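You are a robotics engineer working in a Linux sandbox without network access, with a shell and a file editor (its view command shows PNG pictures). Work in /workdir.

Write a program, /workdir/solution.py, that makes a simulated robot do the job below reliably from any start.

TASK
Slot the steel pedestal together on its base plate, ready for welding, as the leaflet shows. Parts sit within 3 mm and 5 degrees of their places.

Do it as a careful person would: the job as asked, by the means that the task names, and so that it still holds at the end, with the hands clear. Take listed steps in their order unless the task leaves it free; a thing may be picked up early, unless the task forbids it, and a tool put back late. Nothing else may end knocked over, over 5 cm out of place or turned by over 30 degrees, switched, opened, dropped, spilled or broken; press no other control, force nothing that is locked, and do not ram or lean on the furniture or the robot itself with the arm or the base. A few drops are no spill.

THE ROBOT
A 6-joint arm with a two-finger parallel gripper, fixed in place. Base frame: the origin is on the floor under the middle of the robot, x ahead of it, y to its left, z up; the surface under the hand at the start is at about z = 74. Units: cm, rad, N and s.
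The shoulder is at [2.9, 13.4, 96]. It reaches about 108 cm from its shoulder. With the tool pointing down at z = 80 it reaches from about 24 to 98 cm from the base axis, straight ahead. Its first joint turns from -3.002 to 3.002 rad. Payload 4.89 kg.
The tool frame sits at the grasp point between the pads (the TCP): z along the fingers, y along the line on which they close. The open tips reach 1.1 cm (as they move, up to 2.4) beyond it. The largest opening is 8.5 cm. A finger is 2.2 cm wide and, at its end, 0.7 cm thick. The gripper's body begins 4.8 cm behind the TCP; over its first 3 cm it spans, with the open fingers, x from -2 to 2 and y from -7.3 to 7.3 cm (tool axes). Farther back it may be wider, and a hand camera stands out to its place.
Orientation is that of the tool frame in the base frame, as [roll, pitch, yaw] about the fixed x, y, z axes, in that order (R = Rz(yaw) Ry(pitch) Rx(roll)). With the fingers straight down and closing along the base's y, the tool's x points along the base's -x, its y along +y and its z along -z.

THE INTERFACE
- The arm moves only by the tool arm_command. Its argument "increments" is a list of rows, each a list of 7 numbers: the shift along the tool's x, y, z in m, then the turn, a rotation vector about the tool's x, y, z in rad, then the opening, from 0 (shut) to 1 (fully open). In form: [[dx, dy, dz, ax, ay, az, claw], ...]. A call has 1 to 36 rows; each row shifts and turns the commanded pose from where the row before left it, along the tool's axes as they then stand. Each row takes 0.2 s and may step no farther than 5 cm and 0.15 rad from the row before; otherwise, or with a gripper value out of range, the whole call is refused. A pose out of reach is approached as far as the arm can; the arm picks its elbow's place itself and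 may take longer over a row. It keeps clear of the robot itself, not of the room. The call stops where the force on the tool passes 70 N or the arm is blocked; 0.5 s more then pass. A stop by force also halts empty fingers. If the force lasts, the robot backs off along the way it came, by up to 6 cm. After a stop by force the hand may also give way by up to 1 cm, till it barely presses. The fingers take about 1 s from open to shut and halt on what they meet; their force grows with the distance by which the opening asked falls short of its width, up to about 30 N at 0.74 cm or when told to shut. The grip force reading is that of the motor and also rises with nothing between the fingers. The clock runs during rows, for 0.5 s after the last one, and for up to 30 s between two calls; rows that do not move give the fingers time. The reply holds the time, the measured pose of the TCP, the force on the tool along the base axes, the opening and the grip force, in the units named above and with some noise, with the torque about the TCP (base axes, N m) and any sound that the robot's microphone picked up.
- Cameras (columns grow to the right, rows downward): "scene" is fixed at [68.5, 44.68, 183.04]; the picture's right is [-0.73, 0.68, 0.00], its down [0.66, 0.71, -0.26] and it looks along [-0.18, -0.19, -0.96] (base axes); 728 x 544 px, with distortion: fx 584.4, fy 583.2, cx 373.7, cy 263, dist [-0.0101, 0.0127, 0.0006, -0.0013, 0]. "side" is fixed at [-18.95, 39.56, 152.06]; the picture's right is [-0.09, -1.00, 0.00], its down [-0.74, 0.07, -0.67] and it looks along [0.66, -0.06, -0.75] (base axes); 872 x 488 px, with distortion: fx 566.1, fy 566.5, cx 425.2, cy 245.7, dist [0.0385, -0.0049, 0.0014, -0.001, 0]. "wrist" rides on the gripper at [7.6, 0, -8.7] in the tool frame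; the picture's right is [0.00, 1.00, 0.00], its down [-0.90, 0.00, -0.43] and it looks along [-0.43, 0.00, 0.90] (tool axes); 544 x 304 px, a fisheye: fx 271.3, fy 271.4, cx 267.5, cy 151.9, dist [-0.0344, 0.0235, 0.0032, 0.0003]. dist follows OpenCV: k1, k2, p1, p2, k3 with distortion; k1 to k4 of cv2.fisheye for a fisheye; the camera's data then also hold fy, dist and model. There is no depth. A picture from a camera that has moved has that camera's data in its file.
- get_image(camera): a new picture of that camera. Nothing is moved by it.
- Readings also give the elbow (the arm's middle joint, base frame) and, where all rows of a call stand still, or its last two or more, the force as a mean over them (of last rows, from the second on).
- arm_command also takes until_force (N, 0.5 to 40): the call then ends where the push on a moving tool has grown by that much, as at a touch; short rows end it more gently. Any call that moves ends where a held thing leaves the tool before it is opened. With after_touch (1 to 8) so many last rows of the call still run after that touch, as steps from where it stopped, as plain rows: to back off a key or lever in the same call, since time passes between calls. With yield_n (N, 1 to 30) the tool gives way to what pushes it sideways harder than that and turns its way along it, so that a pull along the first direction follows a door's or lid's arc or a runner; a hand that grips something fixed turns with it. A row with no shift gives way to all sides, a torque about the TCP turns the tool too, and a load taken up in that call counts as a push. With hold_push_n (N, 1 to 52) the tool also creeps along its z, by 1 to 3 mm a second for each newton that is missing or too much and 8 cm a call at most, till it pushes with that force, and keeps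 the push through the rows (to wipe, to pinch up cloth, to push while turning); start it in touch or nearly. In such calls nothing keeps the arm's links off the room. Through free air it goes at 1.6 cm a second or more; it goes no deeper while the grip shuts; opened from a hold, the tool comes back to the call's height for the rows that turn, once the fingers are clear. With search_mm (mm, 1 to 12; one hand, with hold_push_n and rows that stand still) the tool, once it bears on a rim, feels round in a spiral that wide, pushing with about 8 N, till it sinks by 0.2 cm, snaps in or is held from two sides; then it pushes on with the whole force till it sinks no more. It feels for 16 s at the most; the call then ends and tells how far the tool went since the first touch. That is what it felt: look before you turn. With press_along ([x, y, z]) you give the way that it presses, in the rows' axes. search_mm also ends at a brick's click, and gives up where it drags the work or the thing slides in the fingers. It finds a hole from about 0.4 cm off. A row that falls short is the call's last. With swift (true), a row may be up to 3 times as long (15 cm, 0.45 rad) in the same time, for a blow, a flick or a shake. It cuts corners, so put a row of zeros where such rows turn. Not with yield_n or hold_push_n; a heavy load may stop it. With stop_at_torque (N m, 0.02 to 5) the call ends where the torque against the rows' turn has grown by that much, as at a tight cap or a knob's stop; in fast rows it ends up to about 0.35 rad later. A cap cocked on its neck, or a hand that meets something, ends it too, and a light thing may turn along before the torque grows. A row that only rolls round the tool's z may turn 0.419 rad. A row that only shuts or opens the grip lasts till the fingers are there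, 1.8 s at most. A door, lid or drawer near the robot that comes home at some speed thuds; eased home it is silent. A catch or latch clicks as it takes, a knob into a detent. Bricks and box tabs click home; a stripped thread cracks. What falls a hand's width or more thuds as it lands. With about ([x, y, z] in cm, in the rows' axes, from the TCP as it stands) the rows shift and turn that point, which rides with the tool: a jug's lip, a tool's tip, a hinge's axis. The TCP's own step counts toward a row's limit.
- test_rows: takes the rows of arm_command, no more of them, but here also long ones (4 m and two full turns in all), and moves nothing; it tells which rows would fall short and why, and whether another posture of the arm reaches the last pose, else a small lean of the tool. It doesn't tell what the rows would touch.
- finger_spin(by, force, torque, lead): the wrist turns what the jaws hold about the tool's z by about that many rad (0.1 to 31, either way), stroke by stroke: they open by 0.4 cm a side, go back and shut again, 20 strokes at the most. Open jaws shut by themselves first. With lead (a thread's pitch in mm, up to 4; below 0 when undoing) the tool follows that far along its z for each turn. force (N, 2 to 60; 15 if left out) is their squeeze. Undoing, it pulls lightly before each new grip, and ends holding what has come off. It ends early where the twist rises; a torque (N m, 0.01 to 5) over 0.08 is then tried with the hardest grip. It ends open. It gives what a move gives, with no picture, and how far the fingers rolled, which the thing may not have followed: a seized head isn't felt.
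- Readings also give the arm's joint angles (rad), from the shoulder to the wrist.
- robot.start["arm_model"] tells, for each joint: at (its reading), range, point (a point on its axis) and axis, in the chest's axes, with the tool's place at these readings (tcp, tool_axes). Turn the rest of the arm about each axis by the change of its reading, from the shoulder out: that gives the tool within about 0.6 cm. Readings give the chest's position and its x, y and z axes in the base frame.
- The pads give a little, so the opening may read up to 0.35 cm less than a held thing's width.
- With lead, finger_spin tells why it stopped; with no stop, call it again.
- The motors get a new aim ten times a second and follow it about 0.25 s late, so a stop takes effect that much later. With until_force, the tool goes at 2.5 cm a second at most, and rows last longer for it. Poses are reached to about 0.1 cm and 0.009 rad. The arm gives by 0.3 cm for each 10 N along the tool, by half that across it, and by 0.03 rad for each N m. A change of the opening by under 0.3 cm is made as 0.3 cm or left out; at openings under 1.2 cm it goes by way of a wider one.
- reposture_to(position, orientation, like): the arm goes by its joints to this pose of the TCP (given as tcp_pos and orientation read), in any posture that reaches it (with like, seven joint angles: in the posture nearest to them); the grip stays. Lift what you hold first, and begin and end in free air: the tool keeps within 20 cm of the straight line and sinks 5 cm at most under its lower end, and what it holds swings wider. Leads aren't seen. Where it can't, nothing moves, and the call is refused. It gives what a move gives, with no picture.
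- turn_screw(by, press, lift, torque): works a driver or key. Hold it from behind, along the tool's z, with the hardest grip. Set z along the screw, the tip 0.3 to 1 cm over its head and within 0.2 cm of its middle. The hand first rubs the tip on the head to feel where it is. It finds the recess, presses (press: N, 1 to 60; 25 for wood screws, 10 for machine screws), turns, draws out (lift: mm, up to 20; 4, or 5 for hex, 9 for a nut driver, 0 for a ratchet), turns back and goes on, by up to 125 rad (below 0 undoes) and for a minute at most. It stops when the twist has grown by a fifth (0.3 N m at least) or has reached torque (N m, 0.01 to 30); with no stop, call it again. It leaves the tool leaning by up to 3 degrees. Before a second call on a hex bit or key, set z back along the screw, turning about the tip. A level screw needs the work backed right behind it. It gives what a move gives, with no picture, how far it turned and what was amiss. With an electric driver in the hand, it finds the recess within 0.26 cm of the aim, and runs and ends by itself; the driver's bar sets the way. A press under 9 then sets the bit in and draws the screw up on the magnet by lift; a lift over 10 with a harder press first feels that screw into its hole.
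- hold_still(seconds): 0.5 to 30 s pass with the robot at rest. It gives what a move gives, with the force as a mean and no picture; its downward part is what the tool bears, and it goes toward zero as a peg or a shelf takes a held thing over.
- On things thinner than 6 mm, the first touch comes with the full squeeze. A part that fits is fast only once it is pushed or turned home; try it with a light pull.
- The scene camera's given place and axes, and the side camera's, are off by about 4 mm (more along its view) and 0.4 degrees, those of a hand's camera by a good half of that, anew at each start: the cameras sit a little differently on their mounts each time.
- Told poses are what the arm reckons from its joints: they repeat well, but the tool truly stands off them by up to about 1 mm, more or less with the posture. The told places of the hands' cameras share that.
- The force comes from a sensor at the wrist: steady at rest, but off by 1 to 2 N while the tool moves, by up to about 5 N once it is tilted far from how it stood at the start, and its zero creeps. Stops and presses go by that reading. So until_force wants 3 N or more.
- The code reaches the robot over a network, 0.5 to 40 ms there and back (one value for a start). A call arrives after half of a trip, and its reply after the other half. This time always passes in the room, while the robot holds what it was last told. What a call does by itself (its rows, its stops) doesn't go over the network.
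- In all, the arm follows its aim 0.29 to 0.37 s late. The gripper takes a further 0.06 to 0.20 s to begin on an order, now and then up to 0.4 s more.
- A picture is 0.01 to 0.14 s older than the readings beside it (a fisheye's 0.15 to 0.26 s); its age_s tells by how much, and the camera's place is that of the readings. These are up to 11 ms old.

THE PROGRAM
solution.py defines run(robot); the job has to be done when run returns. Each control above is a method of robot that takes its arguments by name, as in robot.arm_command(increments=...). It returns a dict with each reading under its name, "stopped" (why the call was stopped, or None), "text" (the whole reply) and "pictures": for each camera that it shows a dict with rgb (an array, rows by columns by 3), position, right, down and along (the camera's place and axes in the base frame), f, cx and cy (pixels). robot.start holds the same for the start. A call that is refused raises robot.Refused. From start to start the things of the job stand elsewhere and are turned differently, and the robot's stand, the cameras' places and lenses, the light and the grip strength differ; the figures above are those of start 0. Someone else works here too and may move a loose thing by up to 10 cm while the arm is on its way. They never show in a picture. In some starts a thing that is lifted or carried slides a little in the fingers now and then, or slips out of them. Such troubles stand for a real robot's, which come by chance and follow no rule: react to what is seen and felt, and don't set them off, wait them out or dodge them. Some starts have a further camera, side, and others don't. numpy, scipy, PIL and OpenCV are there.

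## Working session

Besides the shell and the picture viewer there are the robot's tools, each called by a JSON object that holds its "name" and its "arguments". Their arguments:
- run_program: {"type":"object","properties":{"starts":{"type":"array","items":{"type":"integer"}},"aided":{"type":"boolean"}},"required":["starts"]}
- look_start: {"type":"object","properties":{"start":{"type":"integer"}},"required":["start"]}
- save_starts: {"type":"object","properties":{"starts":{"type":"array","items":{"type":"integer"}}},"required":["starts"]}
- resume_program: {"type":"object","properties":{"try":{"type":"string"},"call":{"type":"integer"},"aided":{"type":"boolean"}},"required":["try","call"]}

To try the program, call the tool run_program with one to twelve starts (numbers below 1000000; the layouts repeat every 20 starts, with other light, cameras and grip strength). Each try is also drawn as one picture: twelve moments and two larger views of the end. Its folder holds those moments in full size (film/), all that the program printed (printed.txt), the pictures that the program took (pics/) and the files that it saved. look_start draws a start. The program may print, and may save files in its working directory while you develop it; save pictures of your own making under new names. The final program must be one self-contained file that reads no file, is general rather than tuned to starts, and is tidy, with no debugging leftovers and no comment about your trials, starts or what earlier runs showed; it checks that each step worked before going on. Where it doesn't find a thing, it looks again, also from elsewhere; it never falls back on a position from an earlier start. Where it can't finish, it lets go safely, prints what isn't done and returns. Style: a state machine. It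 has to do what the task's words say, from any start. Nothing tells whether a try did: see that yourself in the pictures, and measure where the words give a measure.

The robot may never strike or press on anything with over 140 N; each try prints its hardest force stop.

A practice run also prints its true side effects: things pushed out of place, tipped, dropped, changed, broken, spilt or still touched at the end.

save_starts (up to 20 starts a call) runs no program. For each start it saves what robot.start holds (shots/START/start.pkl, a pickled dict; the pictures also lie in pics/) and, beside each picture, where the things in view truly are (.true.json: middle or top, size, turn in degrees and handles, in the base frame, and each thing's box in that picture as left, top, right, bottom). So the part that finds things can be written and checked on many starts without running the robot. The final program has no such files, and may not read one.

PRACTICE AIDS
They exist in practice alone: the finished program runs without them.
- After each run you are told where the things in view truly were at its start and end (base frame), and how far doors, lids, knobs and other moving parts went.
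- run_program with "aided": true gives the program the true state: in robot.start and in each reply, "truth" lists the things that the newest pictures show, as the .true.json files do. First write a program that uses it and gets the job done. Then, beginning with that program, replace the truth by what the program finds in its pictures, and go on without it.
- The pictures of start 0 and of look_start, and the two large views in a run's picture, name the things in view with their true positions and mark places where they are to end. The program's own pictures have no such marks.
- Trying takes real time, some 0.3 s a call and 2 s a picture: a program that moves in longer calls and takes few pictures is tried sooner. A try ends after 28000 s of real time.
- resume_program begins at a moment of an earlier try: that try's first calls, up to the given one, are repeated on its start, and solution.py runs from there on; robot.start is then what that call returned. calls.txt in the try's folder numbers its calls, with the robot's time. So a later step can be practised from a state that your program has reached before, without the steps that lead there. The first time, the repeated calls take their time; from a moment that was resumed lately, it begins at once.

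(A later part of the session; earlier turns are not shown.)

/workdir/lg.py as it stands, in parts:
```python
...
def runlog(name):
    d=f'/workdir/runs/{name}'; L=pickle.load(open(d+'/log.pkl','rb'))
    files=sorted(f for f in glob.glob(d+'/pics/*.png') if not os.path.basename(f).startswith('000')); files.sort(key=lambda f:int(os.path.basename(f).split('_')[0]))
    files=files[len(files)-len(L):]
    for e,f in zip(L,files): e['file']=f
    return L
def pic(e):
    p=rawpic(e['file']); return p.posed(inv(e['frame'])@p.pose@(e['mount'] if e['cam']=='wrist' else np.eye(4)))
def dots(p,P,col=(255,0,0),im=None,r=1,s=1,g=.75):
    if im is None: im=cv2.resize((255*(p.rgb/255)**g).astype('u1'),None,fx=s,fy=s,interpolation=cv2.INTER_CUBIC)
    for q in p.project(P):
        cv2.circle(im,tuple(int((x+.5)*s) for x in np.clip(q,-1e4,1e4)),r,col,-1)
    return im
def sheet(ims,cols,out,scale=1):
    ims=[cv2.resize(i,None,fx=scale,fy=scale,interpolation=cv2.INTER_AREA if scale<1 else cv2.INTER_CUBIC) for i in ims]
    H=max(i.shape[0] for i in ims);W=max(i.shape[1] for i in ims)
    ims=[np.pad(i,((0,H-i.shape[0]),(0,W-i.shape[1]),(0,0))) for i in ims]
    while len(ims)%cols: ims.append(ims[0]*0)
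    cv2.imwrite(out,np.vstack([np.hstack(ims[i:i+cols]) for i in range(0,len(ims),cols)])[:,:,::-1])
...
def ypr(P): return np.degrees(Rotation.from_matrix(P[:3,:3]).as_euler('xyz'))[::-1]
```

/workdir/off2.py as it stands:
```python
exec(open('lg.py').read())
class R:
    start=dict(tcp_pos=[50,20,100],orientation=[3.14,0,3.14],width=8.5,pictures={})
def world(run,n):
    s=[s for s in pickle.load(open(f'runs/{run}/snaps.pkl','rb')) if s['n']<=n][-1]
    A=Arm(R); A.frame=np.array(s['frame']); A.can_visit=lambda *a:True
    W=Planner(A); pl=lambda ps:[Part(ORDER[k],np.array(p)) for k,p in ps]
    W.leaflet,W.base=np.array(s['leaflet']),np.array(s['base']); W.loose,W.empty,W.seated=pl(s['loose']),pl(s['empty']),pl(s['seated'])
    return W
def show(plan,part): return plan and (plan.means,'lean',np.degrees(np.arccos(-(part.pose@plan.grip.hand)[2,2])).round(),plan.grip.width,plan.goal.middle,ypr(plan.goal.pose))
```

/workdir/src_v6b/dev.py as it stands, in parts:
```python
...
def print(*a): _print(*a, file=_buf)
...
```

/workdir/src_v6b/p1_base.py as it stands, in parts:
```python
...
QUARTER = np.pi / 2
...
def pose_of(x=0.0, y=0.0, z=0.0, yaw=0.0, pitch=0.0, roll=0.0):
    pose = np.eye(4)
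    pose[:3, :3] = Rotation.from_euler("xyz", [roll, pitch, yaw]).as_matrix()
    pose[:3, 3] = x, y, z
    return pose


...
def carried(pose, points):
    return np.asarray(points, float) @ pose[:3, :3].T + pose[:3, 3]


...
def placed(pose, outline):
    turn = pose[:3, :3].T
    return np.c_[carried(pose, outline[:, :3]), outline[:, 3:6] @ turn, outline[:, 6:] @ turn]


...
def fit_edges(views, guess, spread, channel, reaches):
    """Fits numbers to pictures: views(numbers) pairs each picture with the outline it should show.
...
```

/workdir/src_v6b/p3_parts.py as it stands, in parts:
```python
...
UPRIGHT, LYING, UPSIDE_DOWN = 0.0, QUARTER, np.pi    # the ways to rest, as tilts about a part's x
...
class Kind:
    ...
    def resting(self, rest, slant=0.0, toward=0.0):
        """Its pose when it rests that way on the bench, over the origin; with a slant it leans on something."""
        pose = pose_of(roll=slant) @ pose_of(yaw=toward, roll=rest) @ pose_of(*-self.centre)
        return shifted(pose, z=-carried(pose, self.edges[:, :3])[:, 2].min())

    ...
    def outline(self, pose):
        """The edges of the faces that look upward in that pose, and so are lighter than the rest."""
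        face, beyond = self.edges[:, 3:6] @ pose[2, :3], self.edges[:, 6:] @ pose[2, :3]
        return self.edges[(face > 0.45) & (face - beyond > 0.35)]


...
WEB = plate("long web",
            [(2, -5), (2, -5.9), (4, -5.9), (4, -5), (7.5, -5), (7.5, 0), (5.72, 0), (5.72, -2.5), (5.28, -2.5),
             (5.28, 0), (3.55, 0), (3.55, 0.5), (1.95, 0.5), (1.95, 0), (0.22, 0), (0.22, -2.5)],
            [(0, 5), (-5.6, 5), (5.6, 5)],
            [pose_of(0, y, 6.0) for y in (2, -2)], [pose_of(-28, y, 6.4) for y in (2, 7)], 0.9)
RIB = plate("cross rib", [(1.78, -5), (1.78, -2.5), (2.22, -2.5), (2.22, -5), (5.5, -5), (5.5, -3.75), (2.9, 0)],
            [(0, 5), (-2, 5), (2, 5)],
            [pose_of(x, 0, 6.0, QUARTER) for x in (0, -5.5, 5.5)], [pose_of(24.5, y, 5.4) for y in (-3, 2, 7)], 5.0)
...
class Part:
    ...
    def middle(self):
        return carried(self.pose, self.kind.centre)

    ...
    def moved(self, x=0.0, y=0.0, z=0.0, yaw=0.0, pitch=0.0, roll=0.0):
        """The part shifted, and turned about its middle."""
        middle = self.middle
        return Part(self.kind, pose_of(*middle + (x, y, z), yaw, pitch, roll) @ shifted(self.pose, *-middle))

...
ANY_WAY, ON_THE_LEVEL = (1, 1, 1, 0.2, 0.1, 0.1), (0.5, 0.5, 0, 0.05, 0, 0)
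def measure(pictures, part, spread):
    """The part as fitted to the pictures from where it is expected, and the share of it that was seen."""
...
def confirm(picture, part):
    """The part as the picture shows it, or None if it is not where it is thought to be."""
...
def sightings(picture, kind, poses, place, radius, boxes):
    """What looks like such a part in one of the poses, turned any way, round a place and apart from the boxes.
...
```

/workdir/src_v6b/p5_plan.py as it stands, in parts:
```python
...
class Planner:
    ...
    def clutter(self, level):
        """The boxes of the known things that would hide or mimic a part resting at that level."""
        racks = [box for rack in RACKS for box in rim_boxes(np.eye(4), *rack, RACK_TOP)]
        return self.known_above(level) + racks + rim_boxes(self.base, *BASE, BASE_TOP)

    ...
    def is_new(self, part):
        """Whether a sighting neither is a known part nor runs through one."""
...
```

```bash
cd /workdir && sed -n 186,230p runs/050_start159/full.txt | cut -c1-230; grep -n "find" runs/050_start159/full.txt | cut -c1-150 | tail -26
```

```text
   [199] t=386.1 5 at [-5.59, 11.42, 4.74] F [-1.1, -0.6, 0.2] M [0.09, -0.15, 0.01] w 1.84 | None
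== carry cross rib call 201 t=389.4 w=0.4
NOTE injected drop of cross rib at row 5/11
   [203] t=393.6  at [-5.47, 1.96, 13.21] F [-0.4, 0.0, 0.7] M [0.02, -0.06, 0.0] w 0.0 | r 1: the held thing left the tool
trouble: stopped in row 1: the held thing left the tool
== recover cross rib call 203 t=393.6 w=0.0
== examine  call 205 t=396.6 w=1.01 lead 1.00 [-5.5, 2.0, 0.7]
   [207] pic wrist tcp [-7.21, 0.58, 14.36] 
   [209] pic wrist tcp [-5.46, -0.27, 14.33] 
   [211] pic wrist tcp [-3.67, 0.61, 14.41] 
     find ('cross rib', [-5.5, 2.0, 0.7], None, 'TRUE-exp [-0.0, 3.76, 6.39] at [-5.47, 5.73, 4.59] yaw 45.0 tilt 25')
== examine  call 211 t=404.1 w=8.47 lead 1.00 [-5.6, 11.2, -0.0]
   [213] pic wrist tcp [-7.35, 9.76, 13.63] 
   [215] pic wrist tcp [-5.6, 8.82, 13.61] 
   [217] pic wrist tcp [-3.8, 9.7, 13.63] 
     find ('cross rib', [-5.6, 11.2, -0.0], None, 'TRUE-exp [0.13, -5.46, 7.12] at [-5.47, 5.73, 4.59] yaw 45.0 tilt 25')
== scan  call 217 t=433.2 w=8.47 lead 0.63 [0.0, 0.0, 3.5]
   [219] pic wrist tcp [-0.04, -4.82, 20.95] 
     sightings ('cross rib', [(0.54, [0.0, -3.0], 0.0), (0.53, [0.0, -2.0], 0.0), (0.47, [5.0, -3.0], 0.0), (0.41, [0.0, 0.0], 0.0), (0.4, [0.0, 1.0], 0.0)])
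== scan  call 219 t=446.4 w=8.47 lead 0.62 [0.0, 0.0, 6.2]
   [221] pic wrist tcp [-0.02, -4.81, 23.65] 
     sightings ('cross rib', [(0.52, [0.0, -4.0], 0.0), (0.49, [0.0, -5.0], 0.0), (0.46, [5.0, -5.0], 0.0), (0.45, [5.0, -4.0], 0.0), (0.38, [-5.0, -1.0], 0.0)])
== scan  call 221 t=448.5 w=8.47 lead 0.62 [2.0, 5.0, 0.7]
   [223] pic wrist tcp [0.57, 9.67, 18.15] 
     sightings ('cross rib', [(0.31, [-6.0, 10.0], 0.0), (0.25, [-7.0, 2.0], 0.0), (0.23, [-7.0, 1.0], 0.0), (0.22, [-10.0, -7.0], 0.0), (0.18, [-9.0, -5.0], 0.0)])
== scan  call 223 t=455.3 w=8.47 lead 0.60 [-20.0, 5.0, 0.7]
   [225] pic wrist tcp [-20.04, 0.14, 18.09] 
     sightings ('cross rib', [(0.31, [-20.0, 18.0], 0.0), (0.3, [-20.0, 17.0], 0.0), (0.27, [-12.0, -1.0], 0.0), (0.25, [-11.0, 8.0], 0.0), (0.24, [-8.0, 9.0], 0.0)])
== scan  call 225 t=461.4 w=8.47 lead 0.59 [2.0, -13.0, 0.7]
   [227] pic wrist tcp [2.01, -17.83, 18.17] 
     sightings ('cross rib', [(0.28, [7.0, -21.0], 1.6), (0.26, [11.0, -21.0], 1.6), (0.26, [12.0, -9.0], 0.0), (0.24, [13.0, -21.0], 1.6), (0.24, [-7.0, -8.0], 0.0)])
== scan  call 227 t=465.1 w=8.47 lead 0.58 [2.0, 21.0, 0.7]
   [229] pic wrist tcp [1.93, 16.13, 18.07] 
     sightings ('cross rib', [(0.16, [15.0, 19.0], 1.6), (0.15, [-9.0, 13.0], 1.6), (0.15, [-5.0, 11.0], 0.0), (0.15, [-10.0, 12.0], 1.6)])
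== scan  call 229 t=469.3 w=8.47 lead 0.58 [-20.0, -13.0, 0.7]
   [231] pic wrist tcp [-16.79, -16.79, 18.12] 
     sightings ('cross rib', [(0.27, [-29.0, -26.0], 1.6), (0.26, [-29.0, -25.0], 1.6), (0.25, [-17.0, -20.0], 1.6), (0.25, [-21.0, -20.0], 1.6), (0.23, [-30.0, -24.0], 1.6)])
== scan  call 231 t=473.6 w=8.47 lead 0.57 [-28.0, 0.0, 6.4]
   [233] pic wrist tcp [-28.0, -4.92, 23.75] 
     sightings ('cross rib', [(0.3, [-24.0, -7.0], 0.0), (0.3, [-23.0, 13.0], 0.0), (0.29, [-32.0, -7.0], 0.0), (0.28, [-23.0, 11.0], 0.0), (0.27, [-31.0, -7.0], 0.0)])
== scan  call 233 t=476.8 w=8.47 lead 0.57 [-20.0, 21.0, 0.7]
   [235] pic wrist tcp [-19.98, 16.03, 18.06] 
     sightings ('cross rib', [(0.41, [-20.0, 24.0], 0.0), (0.39, [-20.0, 33.0], 0.0), (0.34, [-20.0, 31.0], 0.0), (0.24, [-18.0, 23.0], 1.6), (0.23, [-18.0, 26.0], 1.6)])
== scan  call 235 t=480.2 w=8.47 lead 0.55 [24.0, 5.0, 0.7]
   [237] pic wrist tcp [24.04, 0.1, 18.18] 
6:     find_leaflet ([1.0, 17.4, 0.0], [-1.0, 0.0, 0.0], 0.68)
18:     find_bias [-0.067, -0.025, 0.0]
33:     find ('corner boss', [29.2, -19.3, 0.7], 'corner boss [29.36, -19.16, 1.25] ypr [1.7, 0.0, -0.0]', 'TRUE-exp [0.08, 0.1, -0.06] at [29.44, -19
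38:     find ('wide bush', [29.2, -19.3, 0.7], None, 'TRUE-exp [-26.58, 29.47, 1.74] at [2.67, 10.17, 1.19] yaw 41.0 tilt 0')
47:     find ('corner boss', [47.8, 6.6, 0.7], 'corner boss [50.07, 2.51, 1.25] ypr [1.4, -0.0, -0.0]', 'TRUE-exp [0.04, 0.05, -0.06] at [50.11, 2.56,
52:     find ('corner boss', [49.9, 2.2, 0.7], 'corner boss [47.88, 7.07, 1.25] ypr [-0.1, 0.0, 0.0]', 'TRUE-exp [0.03, 0.09, -0.06] at [47.92, 7.16, 
57:     find ('wide bush', [50.0, 2.2, 0.7], None, 'TRUE-exp [-22.2, 19.31, 1.74] at [27.85, 21.46, 1.19] yaw -169.0 tilt 0')
66:     find ('wide bush', [47.8, 6.8, 0.7], None, 'TRUE-exp [-19.95, 14.66, 1.74] at [27.85, 21.46, 1.19] yaw -169.0 tilt 0')
75:     find ('corner boss', [12.0, 10.6, 0.7], 'corner boss [11.61, 10.67, 1.25] ypr [-0.1, -0.0, -0.0]', 'TRUE-exp [0.03, 0.14, -0.06] at [11.65, 10
80:     find ('wide bush', [27.8, 21.0, 0.7], 'wide bush [27.85, 21.35, 1.25] ypr [1.5, 0.0, -0.0]', 'TRUE-exp [-0.0, 0.11, -0.06] at [27.85, 21.46, 1
88:     find ('wide bush', [2.6, 9.5, 0.7], 'wide bush [2.58, 10.09, 1.25] ypr [0.0, -0.0, -0.0]', 'TRUE-exp [0.08, 0.08, -0.06] at [2.67, 10.17, 1.19
180:     find ('cross rib', [-5.6, 7.2, 0.7], 'cross rib [-5.6, 11.18, 3.03] ypr [91.1, 6.1, 0.2]', 'TRUE-exp [0.06, 0.13, 0.05] at [-5.54, 11.31, 3.0
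196:     find ('cross rib', [-5.5, 2.0, 0.7], None, 'TRUE-exp [-0.0, 3.76, 6.39] at [-5.47, 5.73, 4.59] yaw 45.0 tilt 25')
201:     find ('cross rib', [-5.6, 11.2, -0.0], None, 'TRUE-exp [0.13, -5.46, 7.12] at [-5.47, 5.73, 4.59] yaw 45.0 tilt 25')
242:     find ('cross rib', [0.0, -3.3, 3.5], None, 'TRUE-exp [0.04, 3.36, 2.49] at [0.04, 0.06, 3.49] yaw 45.0 tilt 0')
259:     find ('cross rib', [0.0, -3.6, 6.2], None, 'TRUE-exp [0.04, 3.66, -0.21] at [0.04, 0.06, 3.49] yaw 45.0 tilt 0')
273:     find ('cross rib', [5.2, -3.3, 3.5], None, 'TRUE-exp [0.3, 3.36, 2.49] at [5.55, 0.06, 3.49] yaw 45.0 tilt 0')
281:     find ('cross rib', [4.6, -4.6, 6.2], None, 'TRUE-exp [0.9, 4.71, -0.21] at [5.55, 0.06, 3.49] yaw 45.0 tilt 0')
295:     find ('cross rib', [-19.8, 24.2, 0.7], None, 'TRUE-exp [14.38, -18.42, 6.39] at [-5.47, 5.73, 4.59] yaw 45.0 tilt 25')
300:     find ('cross rib', [0.0, 0.2, 3.5], None, 'TRUE-exp [0.04, -0.09, 2.49] at [0.04, 0.06, 3.49] yaw 45.0 tilt 0')
311:     find ('cross rib', [-5.2, 0.4, 3.5], None, 'TRUE-exp [5.29, -0.39, 2.49] at [0.04, 0.06, 3.49] yaw 45.0 tilt 0')
316:     find ('cross rib', [-19.7, 33.4, 0.7], None, 'TRUE-exp [14.23, -27.72, 6.39] at [-5.47, 5.73, 4.59] yaw 45.0 tilt 25')
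327:     find ('cross rib', [-2.0, 0.8, 3.5], None, 'TRUE-exp [1.99, -0.69, 2.49] at [0.04, 0.06, 3.49] yaw 45.0 tilt 0')
332:     find ('cross rib', [-4.6, -1.3, 6.2], None, 'TRUE-exp [4.69, 1.41, -0.21] at [0.04, 0.06, 3.49] yaw 45.0 tilt 0')
337:     find ('cross rib', [-0.2, -0.4, 6.2], None, 'TRUE-exp [0.19, 0.51, -0.21] at [0.04, 0.06, 3.49] yaw 45.0 tilt 0')
354:     find ('cross rib', [32.3, -10.4, 5.4], None, 'TRUE-exp [-26.75, 10.51, 0.59] at [5.55, 0.06, 3.49] yaw 45.0 tilt 0')
```

```bash
cd /workdir && export OMP_NUM_THREADS=1 && cat > q41.py <<'EOF'
exec(open('off2.py').read())
run='050_start159'
L=runlog(run); W=world(run,205)
es=[e for e in L if 206<=e['n']<=217]
ims=[]
for sgn in (1,-1):
    part=Part(RIB,pose_of(-5.47,5.73,4.59,yaw=QUARTER,pitch=sgn*np.radians(25))@pose_of(*-RIB.centre))
    print(sgn,part.bottom)
    for ps in (es[:3],es[3:]):
        f,s=measure([pic(e) for e in ps],part,ANY_WAY); print('  ',f.middle,ypr(f.pose),s,W.is_new(f), f.bottom)
part=Part(RIB,pose_of(-5.47,5.73,4.59,yaw=QUARTER,pitch=np.radians(25))@pose_of(*-RIB.centre))
for e in es:
    p=pic(e); ims.append(dots(p,placed(part.pose,RIB.outline(part.pose))[:,:3],s=1,r=0))
sheet(ims,3,'v/a.png')
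EOF
python3 q41.py
```

```text
1 -0.00016990716547304885
   [-5.522  5.622  4.553] [89.703 25.092 -0.269] 0.96 True -0.04301409306196469
   [-5.513  5.65   4.573] [89.612 25.267 -0.407] 0.9533333333333334 True -0.0358242401058817
-1 -0.00016990716547304885
   [-5.664  5.887  3.974] [ 89.768 -28.42    2.767] 0.2733333333333333 True -0.8400404986769718
   [-5.501  5.323  4.223] [ 89.993 -24.327  -0.8  ] 0.2866666666666667 True -0.320488005966185
```

View /workdir/v/a.png

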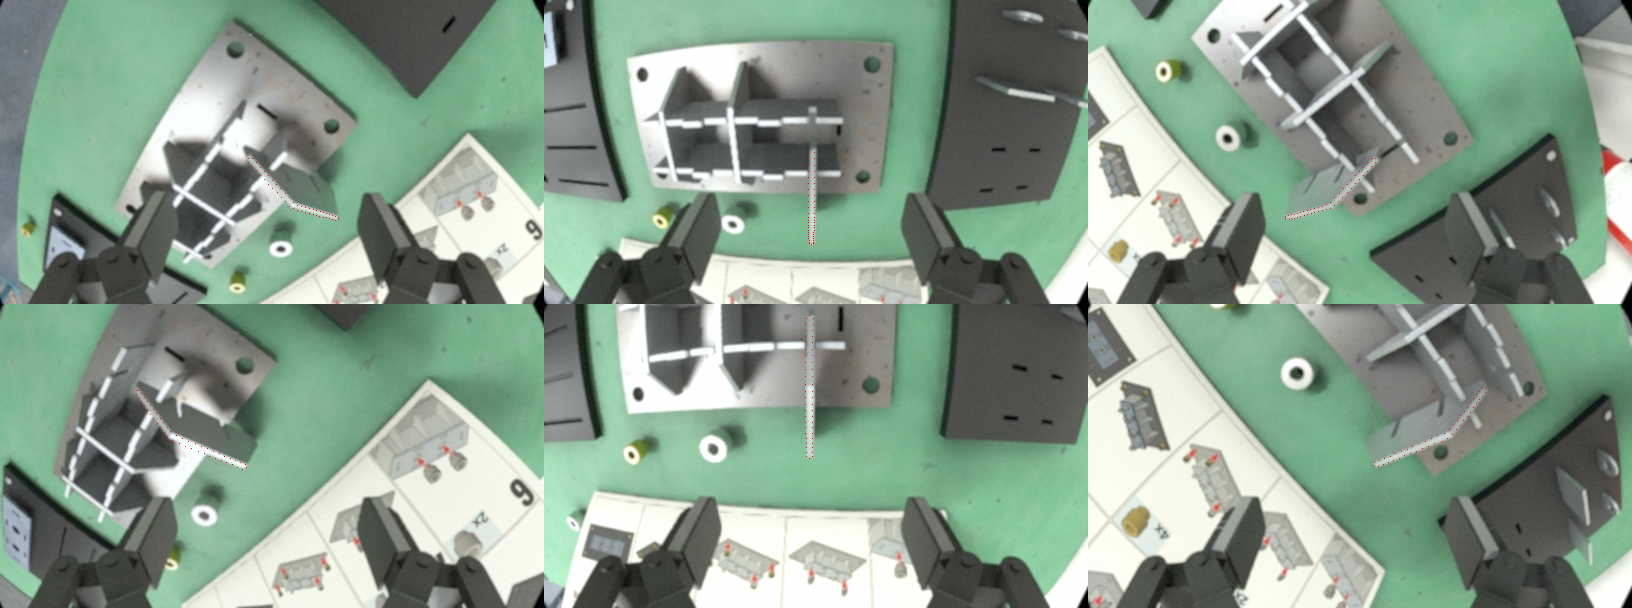

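```bash
cd /workdir && export OMP_NUM_THREADS=1 && cat > q42.py <<'EOF'
exec(open('off2.py').read())
run='050_start159'
L=runlog(run); W=world(run,205)
es=[e for e in L if 206<=e['n']<=217]
for ps,place in ((es[:3],np.array([-5.5,2,.7])),(es[3:],np.array([-5.6,11.2,0.]))):
    P=[pic(e) for e in ps]
    for boxes in (W.clutter(place[2]),[]):
      print('boxes',len(boxes))
      for p in P:
        S=sightings(p,RIB,[RIB.resting(UPRIGHT,.5,QUARTER)],place,4.5,boxes)
        print('  ',[(round(float(s),2),q.middle.round(1).tolist(),ypr(q.pose).round().tolist(),round(float(measure(P,q,ANY_WAY)[1]),2)) for s,q in S[:3]])
EOF
python3 q42.py; grep -n "142" v/*.txt | head -3; ls runs | grep 142
```

```text
boxes 30
   [(0.33, [-5.8, 5.2, 5.5], [-89.0, -29.0, 0.0], 0.53), (0.32, [-5.8, 2.2, 5.5], [90.0, -29.0, 0.0], 0.58), (0.28, [-5.6, 4.0, 5.5], [-94.0, -29.0, 0.0], 0.45)]
   [(0.45, [-5.5, 2.6, 5.5], [90.0, -29.0, 0.0], 0.32), (0.44, [-5.5, 6.4, 5.5], [-89.0, -29.0, 0.0], 0.4), (0.42, [-5.5, 5.6, 5.5], [-89.0, -29.0, 0.0], 0.55)]
   [(0.28, [-5.0, 5.3, 5.5], [-89.0, -29.0, 0.0], 0.24), (0.28, [-5.0, 2.8, 5.5], [90.0, -29.0, 0.0], 0.23), (0.15, [-3.2, -1.8, 5.5], [118.0, -29.0, 0.0], 0.15)]
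boxes 0
   [(0.38, [-6.0, 2.6, 5.5], [90.0, -29.0, 0.0], 0.21), (0.36, [-5.8, 5.0, 5.5], [-89.0, -29.0, 0.0], 0.53), (0.31, [-6.1, 6.0, 5.5], [-86.0, -29.0, 0.0], 0.42)]
   [(0.69, [-5.5, 5.0, 5.5], [-91.0, -29.0, 0.0], 0.54), (0.63, [-5.5, 0.7, 5.5], [90.0, -29.0, 0.0], 0.36), (0.51, [-5.5, -0.4, 5.5], [90.0, -29.0, 0.0], 0.31)]
   [(0.4, [-5.0, 2.6, 5.5], [90.0, -29.0, 0.0], 0.21), (0.4, [-5.0, 5.3, 5.5], [-89.0, -29.0, 0.0], 0.24), (0.29, [-3.4, -1.9, 5.5], [116.0, -29.0, 0.0], 0.17)]
boxes 30
   [(0.23, [-5.8, 6.7, 4.8], [-83.0, -29.0, 0.0], 0.5), (0.2, [-7.2, 9.0, 4.8], [-60.0, -29.0, 0.0], 0.14), (0.18, [-6.5, 8.5, 4.8], [124.0, -29.0, 0.0], 0.11)]
   [(0.51, [-5.4, 7.0, 4.8], [-91.0, -29.0, 0.0], 0.44), (0.45, [-5.4, 8.2, 4.8], [-91.0, -29.0, 0.0], 0.23)]
   [(0.24, [-3.8, 8.6, 4.8], [-120.0, -29.0, 0.0], 0.16), (0.22, [-5.0, 6.8, 4.8], [59.0, -29.0, 0.0], 0.16)]
boxes 0
   [(0.29, [-5.8, 6.7, 4.8], [-83.0, -29.0, 0.0], 0.5), (0.24, [-1.5, 7.3, 4.8], [-140.0, -29.0, 0.0], 0.12), (0.22, [-7.2, 9.1, 4.8], [-60.0, -29.0, 0.0], 0.13)]
   [(0.62, [-5.4, 6.7, 4.8], [-91.0, -29.0, 0.0], 0.5), (0.21, [-10.1, 6.7, 4.8], [-91.0, -29.0, 0.0], 0.09), (0.17, [-7.2, 12.1, 4.8], [161.0, -29.0, 0.0], 0.07)]
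   [(0.27, [-3.8, 8.6, 4.8], [-120.0, -29.0, 0.0], 0.16), (0.27, [-3.4, 9.4, 4.8], [-123.0, -29.0, 0.0], 0.13), (0.27, [-6.8, 13.8, 4.8], [167.0, -29.0, 0.0], 0.1)]
045_start142
```

```bash
cd /workdir && cat ev_find.py; head -c 1500 evf.txt; for f in q36.py q37.py q38.py q39.py; do echo "--- $f"; head -30 $f | cut -c1-200; done; du -sh runs; ls runs | wc -l
```

```text
# replays every recorded Job.find offline against the truth
exec(open('off2.py').read())
import re,time,warnings; warnings.simplefilter('ignore')
from multiprocessing import Pool
def cases(run):
    try: L=runlog(run); S=pickle.load(open(f'runs/{run}/snaps.pkl','rb'))
    except Exception: return []
    out=[]; n0=None
    for l in open(f'runs/{run}/full.txt'):
        if l.startswith('== examine'): n0=int(re.search(r'call (\d+)',l)[1]); ns=[]
        elif n0 is not None and ' pic wrist' in l: ns.append(int(re.search(r'\[(\d+)\]',l)[1]))
        elif l.startswith('     find ('):
            m=re.search(r"\('(\w+ \w+)', (\[.*?\]), (None)?",l); out.append((run,n0,tuple(ns),m[1],eval(m[2]),not m[3])); n0=None
    return out
def one(c):
    run,n0,ns,name,place,was=c; L=runlog(run); E=[e for e in L if e['n'] in ns]; kind=[k for k in ORDER if k.name==name][0]
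    if len(E)<2: return None
    J=Job.__new__(Job); J.world=world(run,n0); J.view=lambda *a:[pic(e) for e in E]
    part=J.find(kind,np.array(place,float))
    T={tuple(t['centre']):t for e in E for t in e['truth'] or [] if name in t['name']}
    T=[(carried(inv(E[0]['frame']),t['centre']),t) for t in T.values()]
    known=[p for p in J.world.loose+J.world.seated if p.kind is kind]
    T=[(q,t) for q,t in T if all(norm(q-p.middle)>1 for p in known)]
    ref=part.middle if part else np.array(place); q,t=min(T,key=lambda c:norm(c[0]-ref),default=(np.full(3,99.),dict(tilt=0)))
    if not part: return ('miss' if norm((q-place)[:2])<4 else 'none',run,n0,name,q.round(1),t['tilt'],was)
    tilt=np.degrees(np.arccos(np.clip(part.pose[2,2],-1,1))); bad=norm(q-part.middle)>0.4 or abs(tilt-t['tilt'])>12
    return ('BAD' if bad else 'ok',run,n0,name,(q-part.middle).round(2),t['tilt'],round(tilt),was)
if __name__=='__main__':
    runs=[os.path.basename(r) for a in sys.argv[1:] for r in sorted(glob.glob(f'runs/{a}*'))]
    C=[c for r in runs for c in cases(r) if (c[5] or 'all' in sys.argv) and os.environ.get('ONLY','') in c[3]]; print(len(C),flush=True)
    import collections; N=collections.Counter()
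    for r in Pool(2).imap(one,C):
        if r:
            N[r[0]]+=1
            if r[0] in('BAD','miss'): print(*r,flush=True)
    print(N)
770
miss 031_start84 414 corner boss [ 8.7 -5.5  2.1] 0 False
miss 031_start84 500 corner boss [ 9.9 -5.1  1.7] 32 False
miss 031_start84 510 corner boss [ 9.9 -5.1  1.7] 32 False
miss 031_start84 528 corner boss [ 9.9 -5.1  1.7] 32 False
miss 031_start84 586 corner boss [ 9.9 -5.1  1.7] 32 False
miss 031_start84 594 corner boss [ 9.9 -5.1  1.7] 32 False
miss 031_start84 606 corner boss [ 9.9 -5.1  1.7] 32 False
BAD 028_start59 278 end plate [-0.48 -0.18  0.1 ] 24 11 True
miss 024_start43 500 corner boss [18.1  6.3  2.3] 91 False
miss 024_start52 381 corner boss [ 43.2 -18.5   1.1] 0 False
BAD 023_start36 454 lifting lug [0.03 0.36 0.21] 46 0 True
miss 021_start36 345 wide bush [-1.4  3.6  2.2] 90 False
miss 020_start33 628 corner boss [-11.1   5.6   2.2] 0 False
miss 020_start33 642 corner boss [-11.1   5.6   2.2] 0 False
Counter({'ok': 629, 'none': 127, 'miss': 12, 'BAD': 2})
--- q36.py
exec(open('off2.py').read())
import sys,time
from multiprocessing import Pool
RUNS=[f'042_start{n}' for n in (125,126,127,129,131,134,135,136)]+['038_start113','038_start115','038_start117','038_start118','038_start119','038_start124']
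STAGE={0:0,1:2,2:5,5:10}
def trial(seed):
    rng=np.random.default_rng(seed); run=RUNS[rng.integers(len(RUNS))]; k=rng.choice([0,0,1,1,2,5]); kind=ORDER[k]
    S=pickle.load(open(f'runs/{run}/snaps.pkl','rb')); want=STAGE[k]+rng.integers(len(kind.seats))
    s=[s for s in S if len(s['seated'])==want][-1]; W=world(run,s['n'])
    part=[p for p in W.loose if p.kind is kind][0]; a=part.middle; b=[e for e in W.empty if e.kind is kind][0].middle
    for _ in range(2000):
        xy=np.array([np.sign(a[0])*rng.uniform(13.5,16),rng.uniform(-13,11)])
        yaw=rng.uniform(-np.pi,np.pi) if rng.uniform()<.3 else rng.integers(4)*QUARTER+rng.normal(0,.05)
        z=W.support(np.array([*xy,2.0]))
        pose=pose_of(*xy,z,yaw)@kind.resting(LYING)
        if clearance(shifted(pose[None],z=.2),np.c_[carried(np.eye(4),kind.edges[:,:3]),np.zeros(len(kind.edges))],W.obstacles(part))[0]>0.03 and clearance(shifted(pose[None],z=.2),part_spheres(kind),
    else: return None
    part.pose=pose; W.loose=[part]+[p for p in W.loose if p is not part]; steps=[]; first=(run,kind.name,want,np.round([*xy,z,np.degrees(yaw)],1).tolist())
    for i in range(6):
        plan=W.plan(part); p=part
        if not plan:
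            others=[q for q in W.loose if q.kind is kind and q is not part]
            for q,e in zip(others,[e for e in W.empty if e.kind is kind]): W.loose.remove(q); W.empty.remove(e); W.seated.append(e)
            p,plan=W.next_move(kind)
        if not plan: return seed,first,steps+['NONE']
        steps.append(plan.means+('' if p is part else '-ring'))
        if plan.goal in W.empty: return seed,first,steps
        g=plan.goal; p.pose=shifted(g.pose,z=W.support(g.foot)-g.bottom) if plan.means in('shove','drag') else g.pose
    return seed,first,steps+['LOOP']
if __name__=='__main__':
--- q37.py
exec(open('off2.py').read())
ims=[]
for run,ns,q in (('045_start140',(468,470,472),(-8.7,-1.4,3)),('045_start142',(449,451,453),(-5.5,-5.9,4.5))):
    for e in runlog(run):
        if e['n'] in ns:
            p=pic(e); im=dots(p,[q],s=2,r=2); c=(p.project(q)*2).astype(int); im=np.pad(im,((180,180),(180,180),(0,0))); ims.append(im[c[1]+30:c[1]+330,c[0]:c[0]+360])
sheet(ims,3,'v/a.png')
--- q38.py
exec(open('off2.py').read())
S=pickle.load(open('runs/049_start155/snaps.pkl','rb'))
s=[s for s in S if len(s['seated'])==2][0]; W=self=world('049_start155',s['n'])
print(W.arm.frame[:3,3],W.leaflet[:3,3],ypr(W.leaflet))
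print([(p.kind.name[-4:],np.round(p.middle[:2],1).tolist()) for p in W.loose])
part=[p for p in W.loose if p.kind is RIB][0]
for start in (pose_of(0,-14,0,QUARTER),pose_of(0,-14,0,-QUARTER)):
  part.pose=start@RIB.resting(LYING)
  for i in range(4):
    p,plan=W.next_move(RIB); print(show(plan,p)); 
    if plan.goal in W.empty: break
    p.pose=plan.goal.pose
edges=W.free(part,ledges(RIB,W.shelves()),margin=1.0)
print(len(edges))
for g in edges:
    grip=RIB.grips[0]; out=[]
    for turn in RIB.turns:
        grip = replace(RIB.grips[0], tips=turn @ RIB.grips[0].tips)
        under, lifted = scoop_poses(g, grip)
        hands = np.array([under @ pose_of(z=-4), under, lifted, raised(g, QUARTER) @ grip.hand])
        out.append((W.arm.reaches(hands)*1, clearance(hands,hand_spheres(SCOOP_OPENING),W.obstacles(part)).round(1)))
    print(g.middle.round(1),ypr(g.pose)[0].round(),bool(W.scoop_grip(g,part)),len(W.picks(g,part)),*out[0],*out[1])
--- q39.py
exec(open('lg.py').read())
fs=sorted(glob.glob('runs/048_start155/pics/*wrist.png'),key=lambda f:int(os.path.basename(f).split('_')[0]))
sel=[f for f in fs if int(os.path.basename(f).split('_')[0]) in (119,122,131,141,144,155,158,170,175)]
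ims=[]
for f in fs[40:62:2][:9]:
    im=cv2.imread(f); cv2.putText(im,os.path.basename(f),(5,20),0,.6,(0,0,255),2); ims.append(im)
cv2.imwrite('v/a.png',np.vstack([np.hstack(ims[i:i+3]) for i in (0,3,6)]))
print(len(fs)); print([os.path.basename(f)[:3] for f in fs[25:60]])
6.9G	runs
220
```

```bash
cd /workdir && export OMP_NUM_THREADS=1 && grep -n "find ('cross rib" runs/045_start142/full.txt | cut -c1-170 | head -8; cat > q42.py <<'EOF'
exec(open('off2.py').read())
def m2(pictures, part, reaches):
    outline = part.kind.outline(part.pose)
    def views(numbers):
        expected = placed(part.moved(*numbers).pose, outline)
        return [(picture, expected) for picture in pictures]
    numbers, share = fit_edges(views, np.zeros(6), ANY_WAY, bright_metal, reaches)
    return part.moved(*numbers), share
for run,n0,ns,place in (('050_start159',205,(207,209,211),(-5.5,2,.7)),('050_start159',211,(213,215,217),(-5.6,11.2,0.)),('045_start142',447,(449,451,453),(-5.5,-5.9,.7))):
    L=runlog(run); W=world(run,n0); place=np.array(place)
    P=[pic(e) for e in L if e['n'] in ns]
    S=sorted([s for p in P for s in sightings(p,RIB,[RIB.resting(UPRIGHT,.5,QUARTER)],place,4.5,W.clutter(place[2]))],key=lambda s:-s[0])[:4]
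    print(run,n0)
    for s,q in S:
        f,a=measure(P,q,ANY_WAY); g,b=measure(P,f,ANY_WAY); h,c=m2(P,q,(10,7,5,3,2,1.5)); i,d=m2(P,f,(10,5,3,2,1.5))
        print('  ',round(float(s),2),q.middle.round(1),ypr(q.pose).round(),'once %.2f twice %.2f wide %.2f once+wide %.2f'%(a,b,c,d),i.middle.round(2),ypr(i.pose).round())
EOF
python3 q42.py
```

```text
275:     find ('cross rib', [12.9, 1.1, 0.7], 'cross rib [10.48, 1.59, 1.2] ypr [-127.2, -0.0, 90.0]', 'TRUE-exp [-0.07, 0.03, -0.02] at [10.41, 1.62, 1.18] yaw 8.0 tilt 
292:     find ('cross rib', [26.5, -9.2, 2.9], 'cross rib [26.46, -9.17, 3.1] ypr [179.7, -0.0, 90.0]', 'TRUE-exp [-0.07, 0.04, -0.02] at [26.39, -9.13, 3.08] yaw -45.0 t
317:     find ('cross rib', [8.1, -11.9, 0.7], 'cross rib [10.89, -13.64, 0.2] ypr [-54.2, -0.0, 90.0]', 'TRUE-exp [-0.06, -0.02, -0.02] at [10.83, -13.65, 0.18] yaw -99.
334:     find ('cross rib', [26.5, -12.8, 2.9], 'cross rib [26.61, -12.82, 3.1] ypr [-0.0, 0.0, 90.0]', 'TRUE-exp [-0.08, 0.01, -0.02] at [26.53, -12.81, 3.08] yaw -45.0 
378:     find ('cross rib', [-3.2, 12.0, 0.7], 'cross rib [-1.19, 12.64, 0.57] ypr [-112.2, -5.3, 93.4]', 'TRUE-exp [-0.06, -0.06, 0.0] at [-1.25, 12.58, 0.58] yaw 23.0 t
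395:     find ('cross rib', [0.9, 14.8, -0.1], 'cross rib [-0.75, 13.03, 0.2] ypr [-110.3, -0.0, 90.0]', 'TRUE-exp [-0.08, -0.03, -0.02] at [-0.83, 13.0, 0.18] yaw 25.0 t
412:     find ('cross rib', [26.5, -9.2, 2.9], 'cross rib [26.45, -9.16, 3.1] ypr [-179.8, -0.0, 90.0]', 'TRUE-exp [-0.06, 0.02, -0.02] at [26.39, -9.13, 3.08] yaw -45.0 
437:     find ('cross rib', [-5.5, 0.0, 0.7], None, 'TRUE-exp [5.46, 0.02, 5.28] at [-0.05, 0.06, 3.48] yaw 45.0 tilt 0')
050_start159 205
   0.45 [-5.5  2.6  5.5] [ 90. -29.   0.] once 0.32 twice 0.45 wide 0.58 once+wide 0.58 [-5.52  2.81  4.43] [ 90. -30.  -1.]
   0.44 [-5.5  6.4  5.5] [-89. -29.   0.] once 0.40 twice 0.47 wide 0.66 once+wide 0.96 [-5.52  5.62  4.55] [-90. -25.   0.]
   0.42 [-5.5  5.6  5.5] [-89. -29.   0.] once 0.55 twice 0.96 wide 0.66 once+wide 0.96 [-5.52  5.62  4.55] [-90. -25.   0.]
   0.33 [-5.8  5.2  5.5] [-89. -29.   0.] once 0.53 twice 0.96 wide 0.66 once+wide 0.96 [-5.52  5.62  4.55] [-90. -25.   0.]
050_start159 211
   0.51 [-5.4  7.   4.8] [-91. -29.   0.] once 0.44 twice 0.63 wide 0.67 once+wide 0.67 [-5.5   5.65  4.57] [-91. -25.   1.]
   0.45 [-5.4  8.2  4.8] [-91. -29.   0.] once 0.23 twice 0.26 wide 0.17 once+wide 0.27 [-5.5   8.07  5.52] [-91. -32.   1.]
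   0.24 [-3.8  8.6  4.8] [-120.  -29.    0.] once 0.16 twice 0.17 wide 0.17 once+wide 0.18 [-4.41  8.63  4.17] [-111.  -40.   -0.]
   0.23 [-5.8  6.7  4.8] [-83. -29.   0.] once 0.50 twice 0.67 wide 0.67 once+wide 0.67 [-5.5   5.65  4.57] [-91. -25.   1.]
045_start142 447
   0.47 [-5.5 -6.4  5.5] [-89. -29.   0.] once 0.33 twice 0.44 wide 0.33 once+wide 0.44 [-5.44 -6.16  6.03] [-90. -26.   2.]
   0.38 [ -5.4 -10.2   5.5] [ 93. -29.   0.] once 0.22 twice 0.23 wide 0.25 once+wide 0.24 [-5.41 -9.52  5.27] [ 91. -36.  -1.]
   0.32 [-5.5 -4.   5.5] [-89. -29.   0.] once 0.49 twice 0.50 wide 0.52 once+wide 0.51 [-5.51 -3.36  4.44] [-89. -28.   1.]
   0.32 [-4.9 -6.5  5.5] [ 93. -29.   0.] once 0.27 twice 0.35 wide 0.77 once+wide 0.40 [-4.95 -6.55  5.65] [ 96. -15.   2.]
```

```bash
cd /workdir && export OMP_NUM_THREADS=1 && python3 sm.py 050_start165 | cut -c1-170; cat > q43.py <<'EOF'
exec(open('off2.py').read())
run=sys.argv[1]; prev=None
for e in runlog(run):
    T=[(t['name'],carried(inv(e['frame']),t['centre']).round(1).tolist(),t['tilt']) for t in e['truth'] or [] if any(k in t['name'] for k in sys.argv[2:])]
    s=[(n[:9],q,t) for n,q,t in T]
    if e['n']>40 and s!=prev: print(e['n'],e['state'],s); prev=s
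EOF
python3 q43.py 050_start165 web | cut -c1-170 | head -40
```

```text
##### 050_start165 w1 w1 r17(sl0.25)[0.04,-0.01] r5(sl0.22)[-0.01,-0.01] r6(sl0.17)[0.02,0.08] p1 p1 p29(sl0.39)[0.02,0.34]FAIL | scans 22 exam 11 base [] maxF 7.8 left [
  107 NOTE injected drop of cross rib at row 16/18
  182   found cross rib [5.95, 0.09, 5.92] [99.6, 0.0, -0.0] err [0.01, 0.02, -0.01] tilt 1
  183   plan  lean 0 w 0.4 to [5.5, -0.0, 3.5] roll 0.0
  295 NOTE injected drop of end plate at row 1/18
  303   found end plate [-22.27, -2.08, 1.6] [178.6, -0.0, 90.0] err [0.01, 0.0, 0.01] tilt 90
  304   plan  lean 0 w 5.9 to [24.4, -9.65, 3.1] roll 90.0
  320   found end plate [24.39, -9.85, 3.1] [-179.8, -0.0, 90.0] err [0.1, -0.08, 0.01] tilt 90
  321   plan scoop lean 90 w 0.4 to [7.77, -0.0, 3.05] roll 0.0
  428 == put_aside top plate call 598 t=1151.9 w=5.6
41 examine [('long web', [-27.9, 7.0, 3.7], 0), ('long web', [-28.0, 1.9, 3.7], 0)]
79 carry [('long web', [-27.9, 7.0, 3.7], 0), ('long web', [0.1, 2.0, 7.4], 0)]
89 inspect [('long web', [-27.9, 7.0, 3.7], 0), ('long web', [0.1, 2.0, 3.3], 0)]
99 carry [('long web', [0.0, -2.0, 7.4], 0), ('long web', [0.1, 2.0, 3.3], 0)]
109 inspect [('long web', [0.0, -2.0, 3.3], 0), ('long web', [0.1, 2.0, 3.3], 0)]
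122 examine [('long web', [0.1, -1.9, 3.3], 1), ('long web', [0.1, 2.0, 3.3], 1)]
186 carry [('long web', [0.9, -2.2, 4.2], 0), ('long web', [0.0, 1.9, 3.3], 0)]
276 inspect [('long web', [0.8, -5.9, 1.2], 90), ('long web', [0.1, 2.0, 3.3], 1)]
316 inspect [('long web', [0.8, -5.9, 1.2], 90), ('long web', [0.0, 1.9, 3.3], 1)]
364 inspect [('long web', [0.8, -5.9, 1.2], 90), ('long web', [0.0, 2.1, 3.3], 2)]
```

```bash
cd /workdir && export OMP_NUM_THREADS=1 && cat > q44.py <<'EOF'
exec(open('off2.py').read())
from multiprocessing import Pool
def one(run):
    out=[]
    try: L=runlog(run)
    except Exception: return out
    for e in L:
        if e['state']=='carry' and e['kind'] in ('cross rib',) and e['held'] is not None and e['tcp'][2,3]<18:
            W=world(run,e['n']); p=pic(e)
            for seat in W.seated:
                if seat.kind is WEB:
                    f,s=measure([p],seat,ON_THE_LEVEL); sh=carried(inv(seat.pose),f.middle)-WEB.centre
                    out.append((run,e['n'],round(float(s),2),sh[:2].round(2).tolist(),bool(confirm(p,seat))))
    return out
if __name__=='__main__':
    runs=[os.path.basename(r) for a in ('038','042','045','050') for r in sorted(glob.glob(f'runs/{a}*'))]
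    R=[x for o in Pool(2).imap(one,runs) for x in o]
    print(len(R),np.percentile([r[2] for r in R],[0,1,5,25,50]))
    for r in sorted(R,key=lambda r:r[2])[:12]: print(r)
    print([r for r in R if not r[4]][:20])
EOF
time python3 q44.py
```

```text
248 [0.03  0.428 0.68  0.74  0.77 ]
('050_start165', 326, 0.03, [0.07, -0.09], False)
('050_start165', 288, 0.04, [-0.33, 0.07], False)
('045_start137', 343, 0.4, [0.15, 0.11], False)
('045_start137', 503, 0.46, [-0.09, 0.33], False)
('045_start137', 322, 0.52, [-0.07, 0.12], True)
('050_start165', 186, 0.58, [0.08, 0.24], True)
('038_start113', 237, 0.63, [0.15, 0.05], True)
('038_start120', 335, 0.63, [-0.04, 0.07], True)
('045_start143', 431, 0.63, [0.12, 0.03], True)
('038_start115', 174, 0.67, [-0.0, -0.0], True)
('038_start123', 300, 0.68, [0.07, 0.05], True)
('045_start141', 382, 0.68, [-0.02, -0.02], True)
[('045_start137', 343, 0.4, [0.15, 0.11], False), ('045_start137', 503, 0.46, [-0.09, 0.33], False), ('050_start165', 288, 0.04, [-0.33, 0.07], False), ('050_start165', 326, 0.03, [0.07, -0.09], False)]
real	0m12.948s
user	0m24.288s
sys	0m0.231s
```

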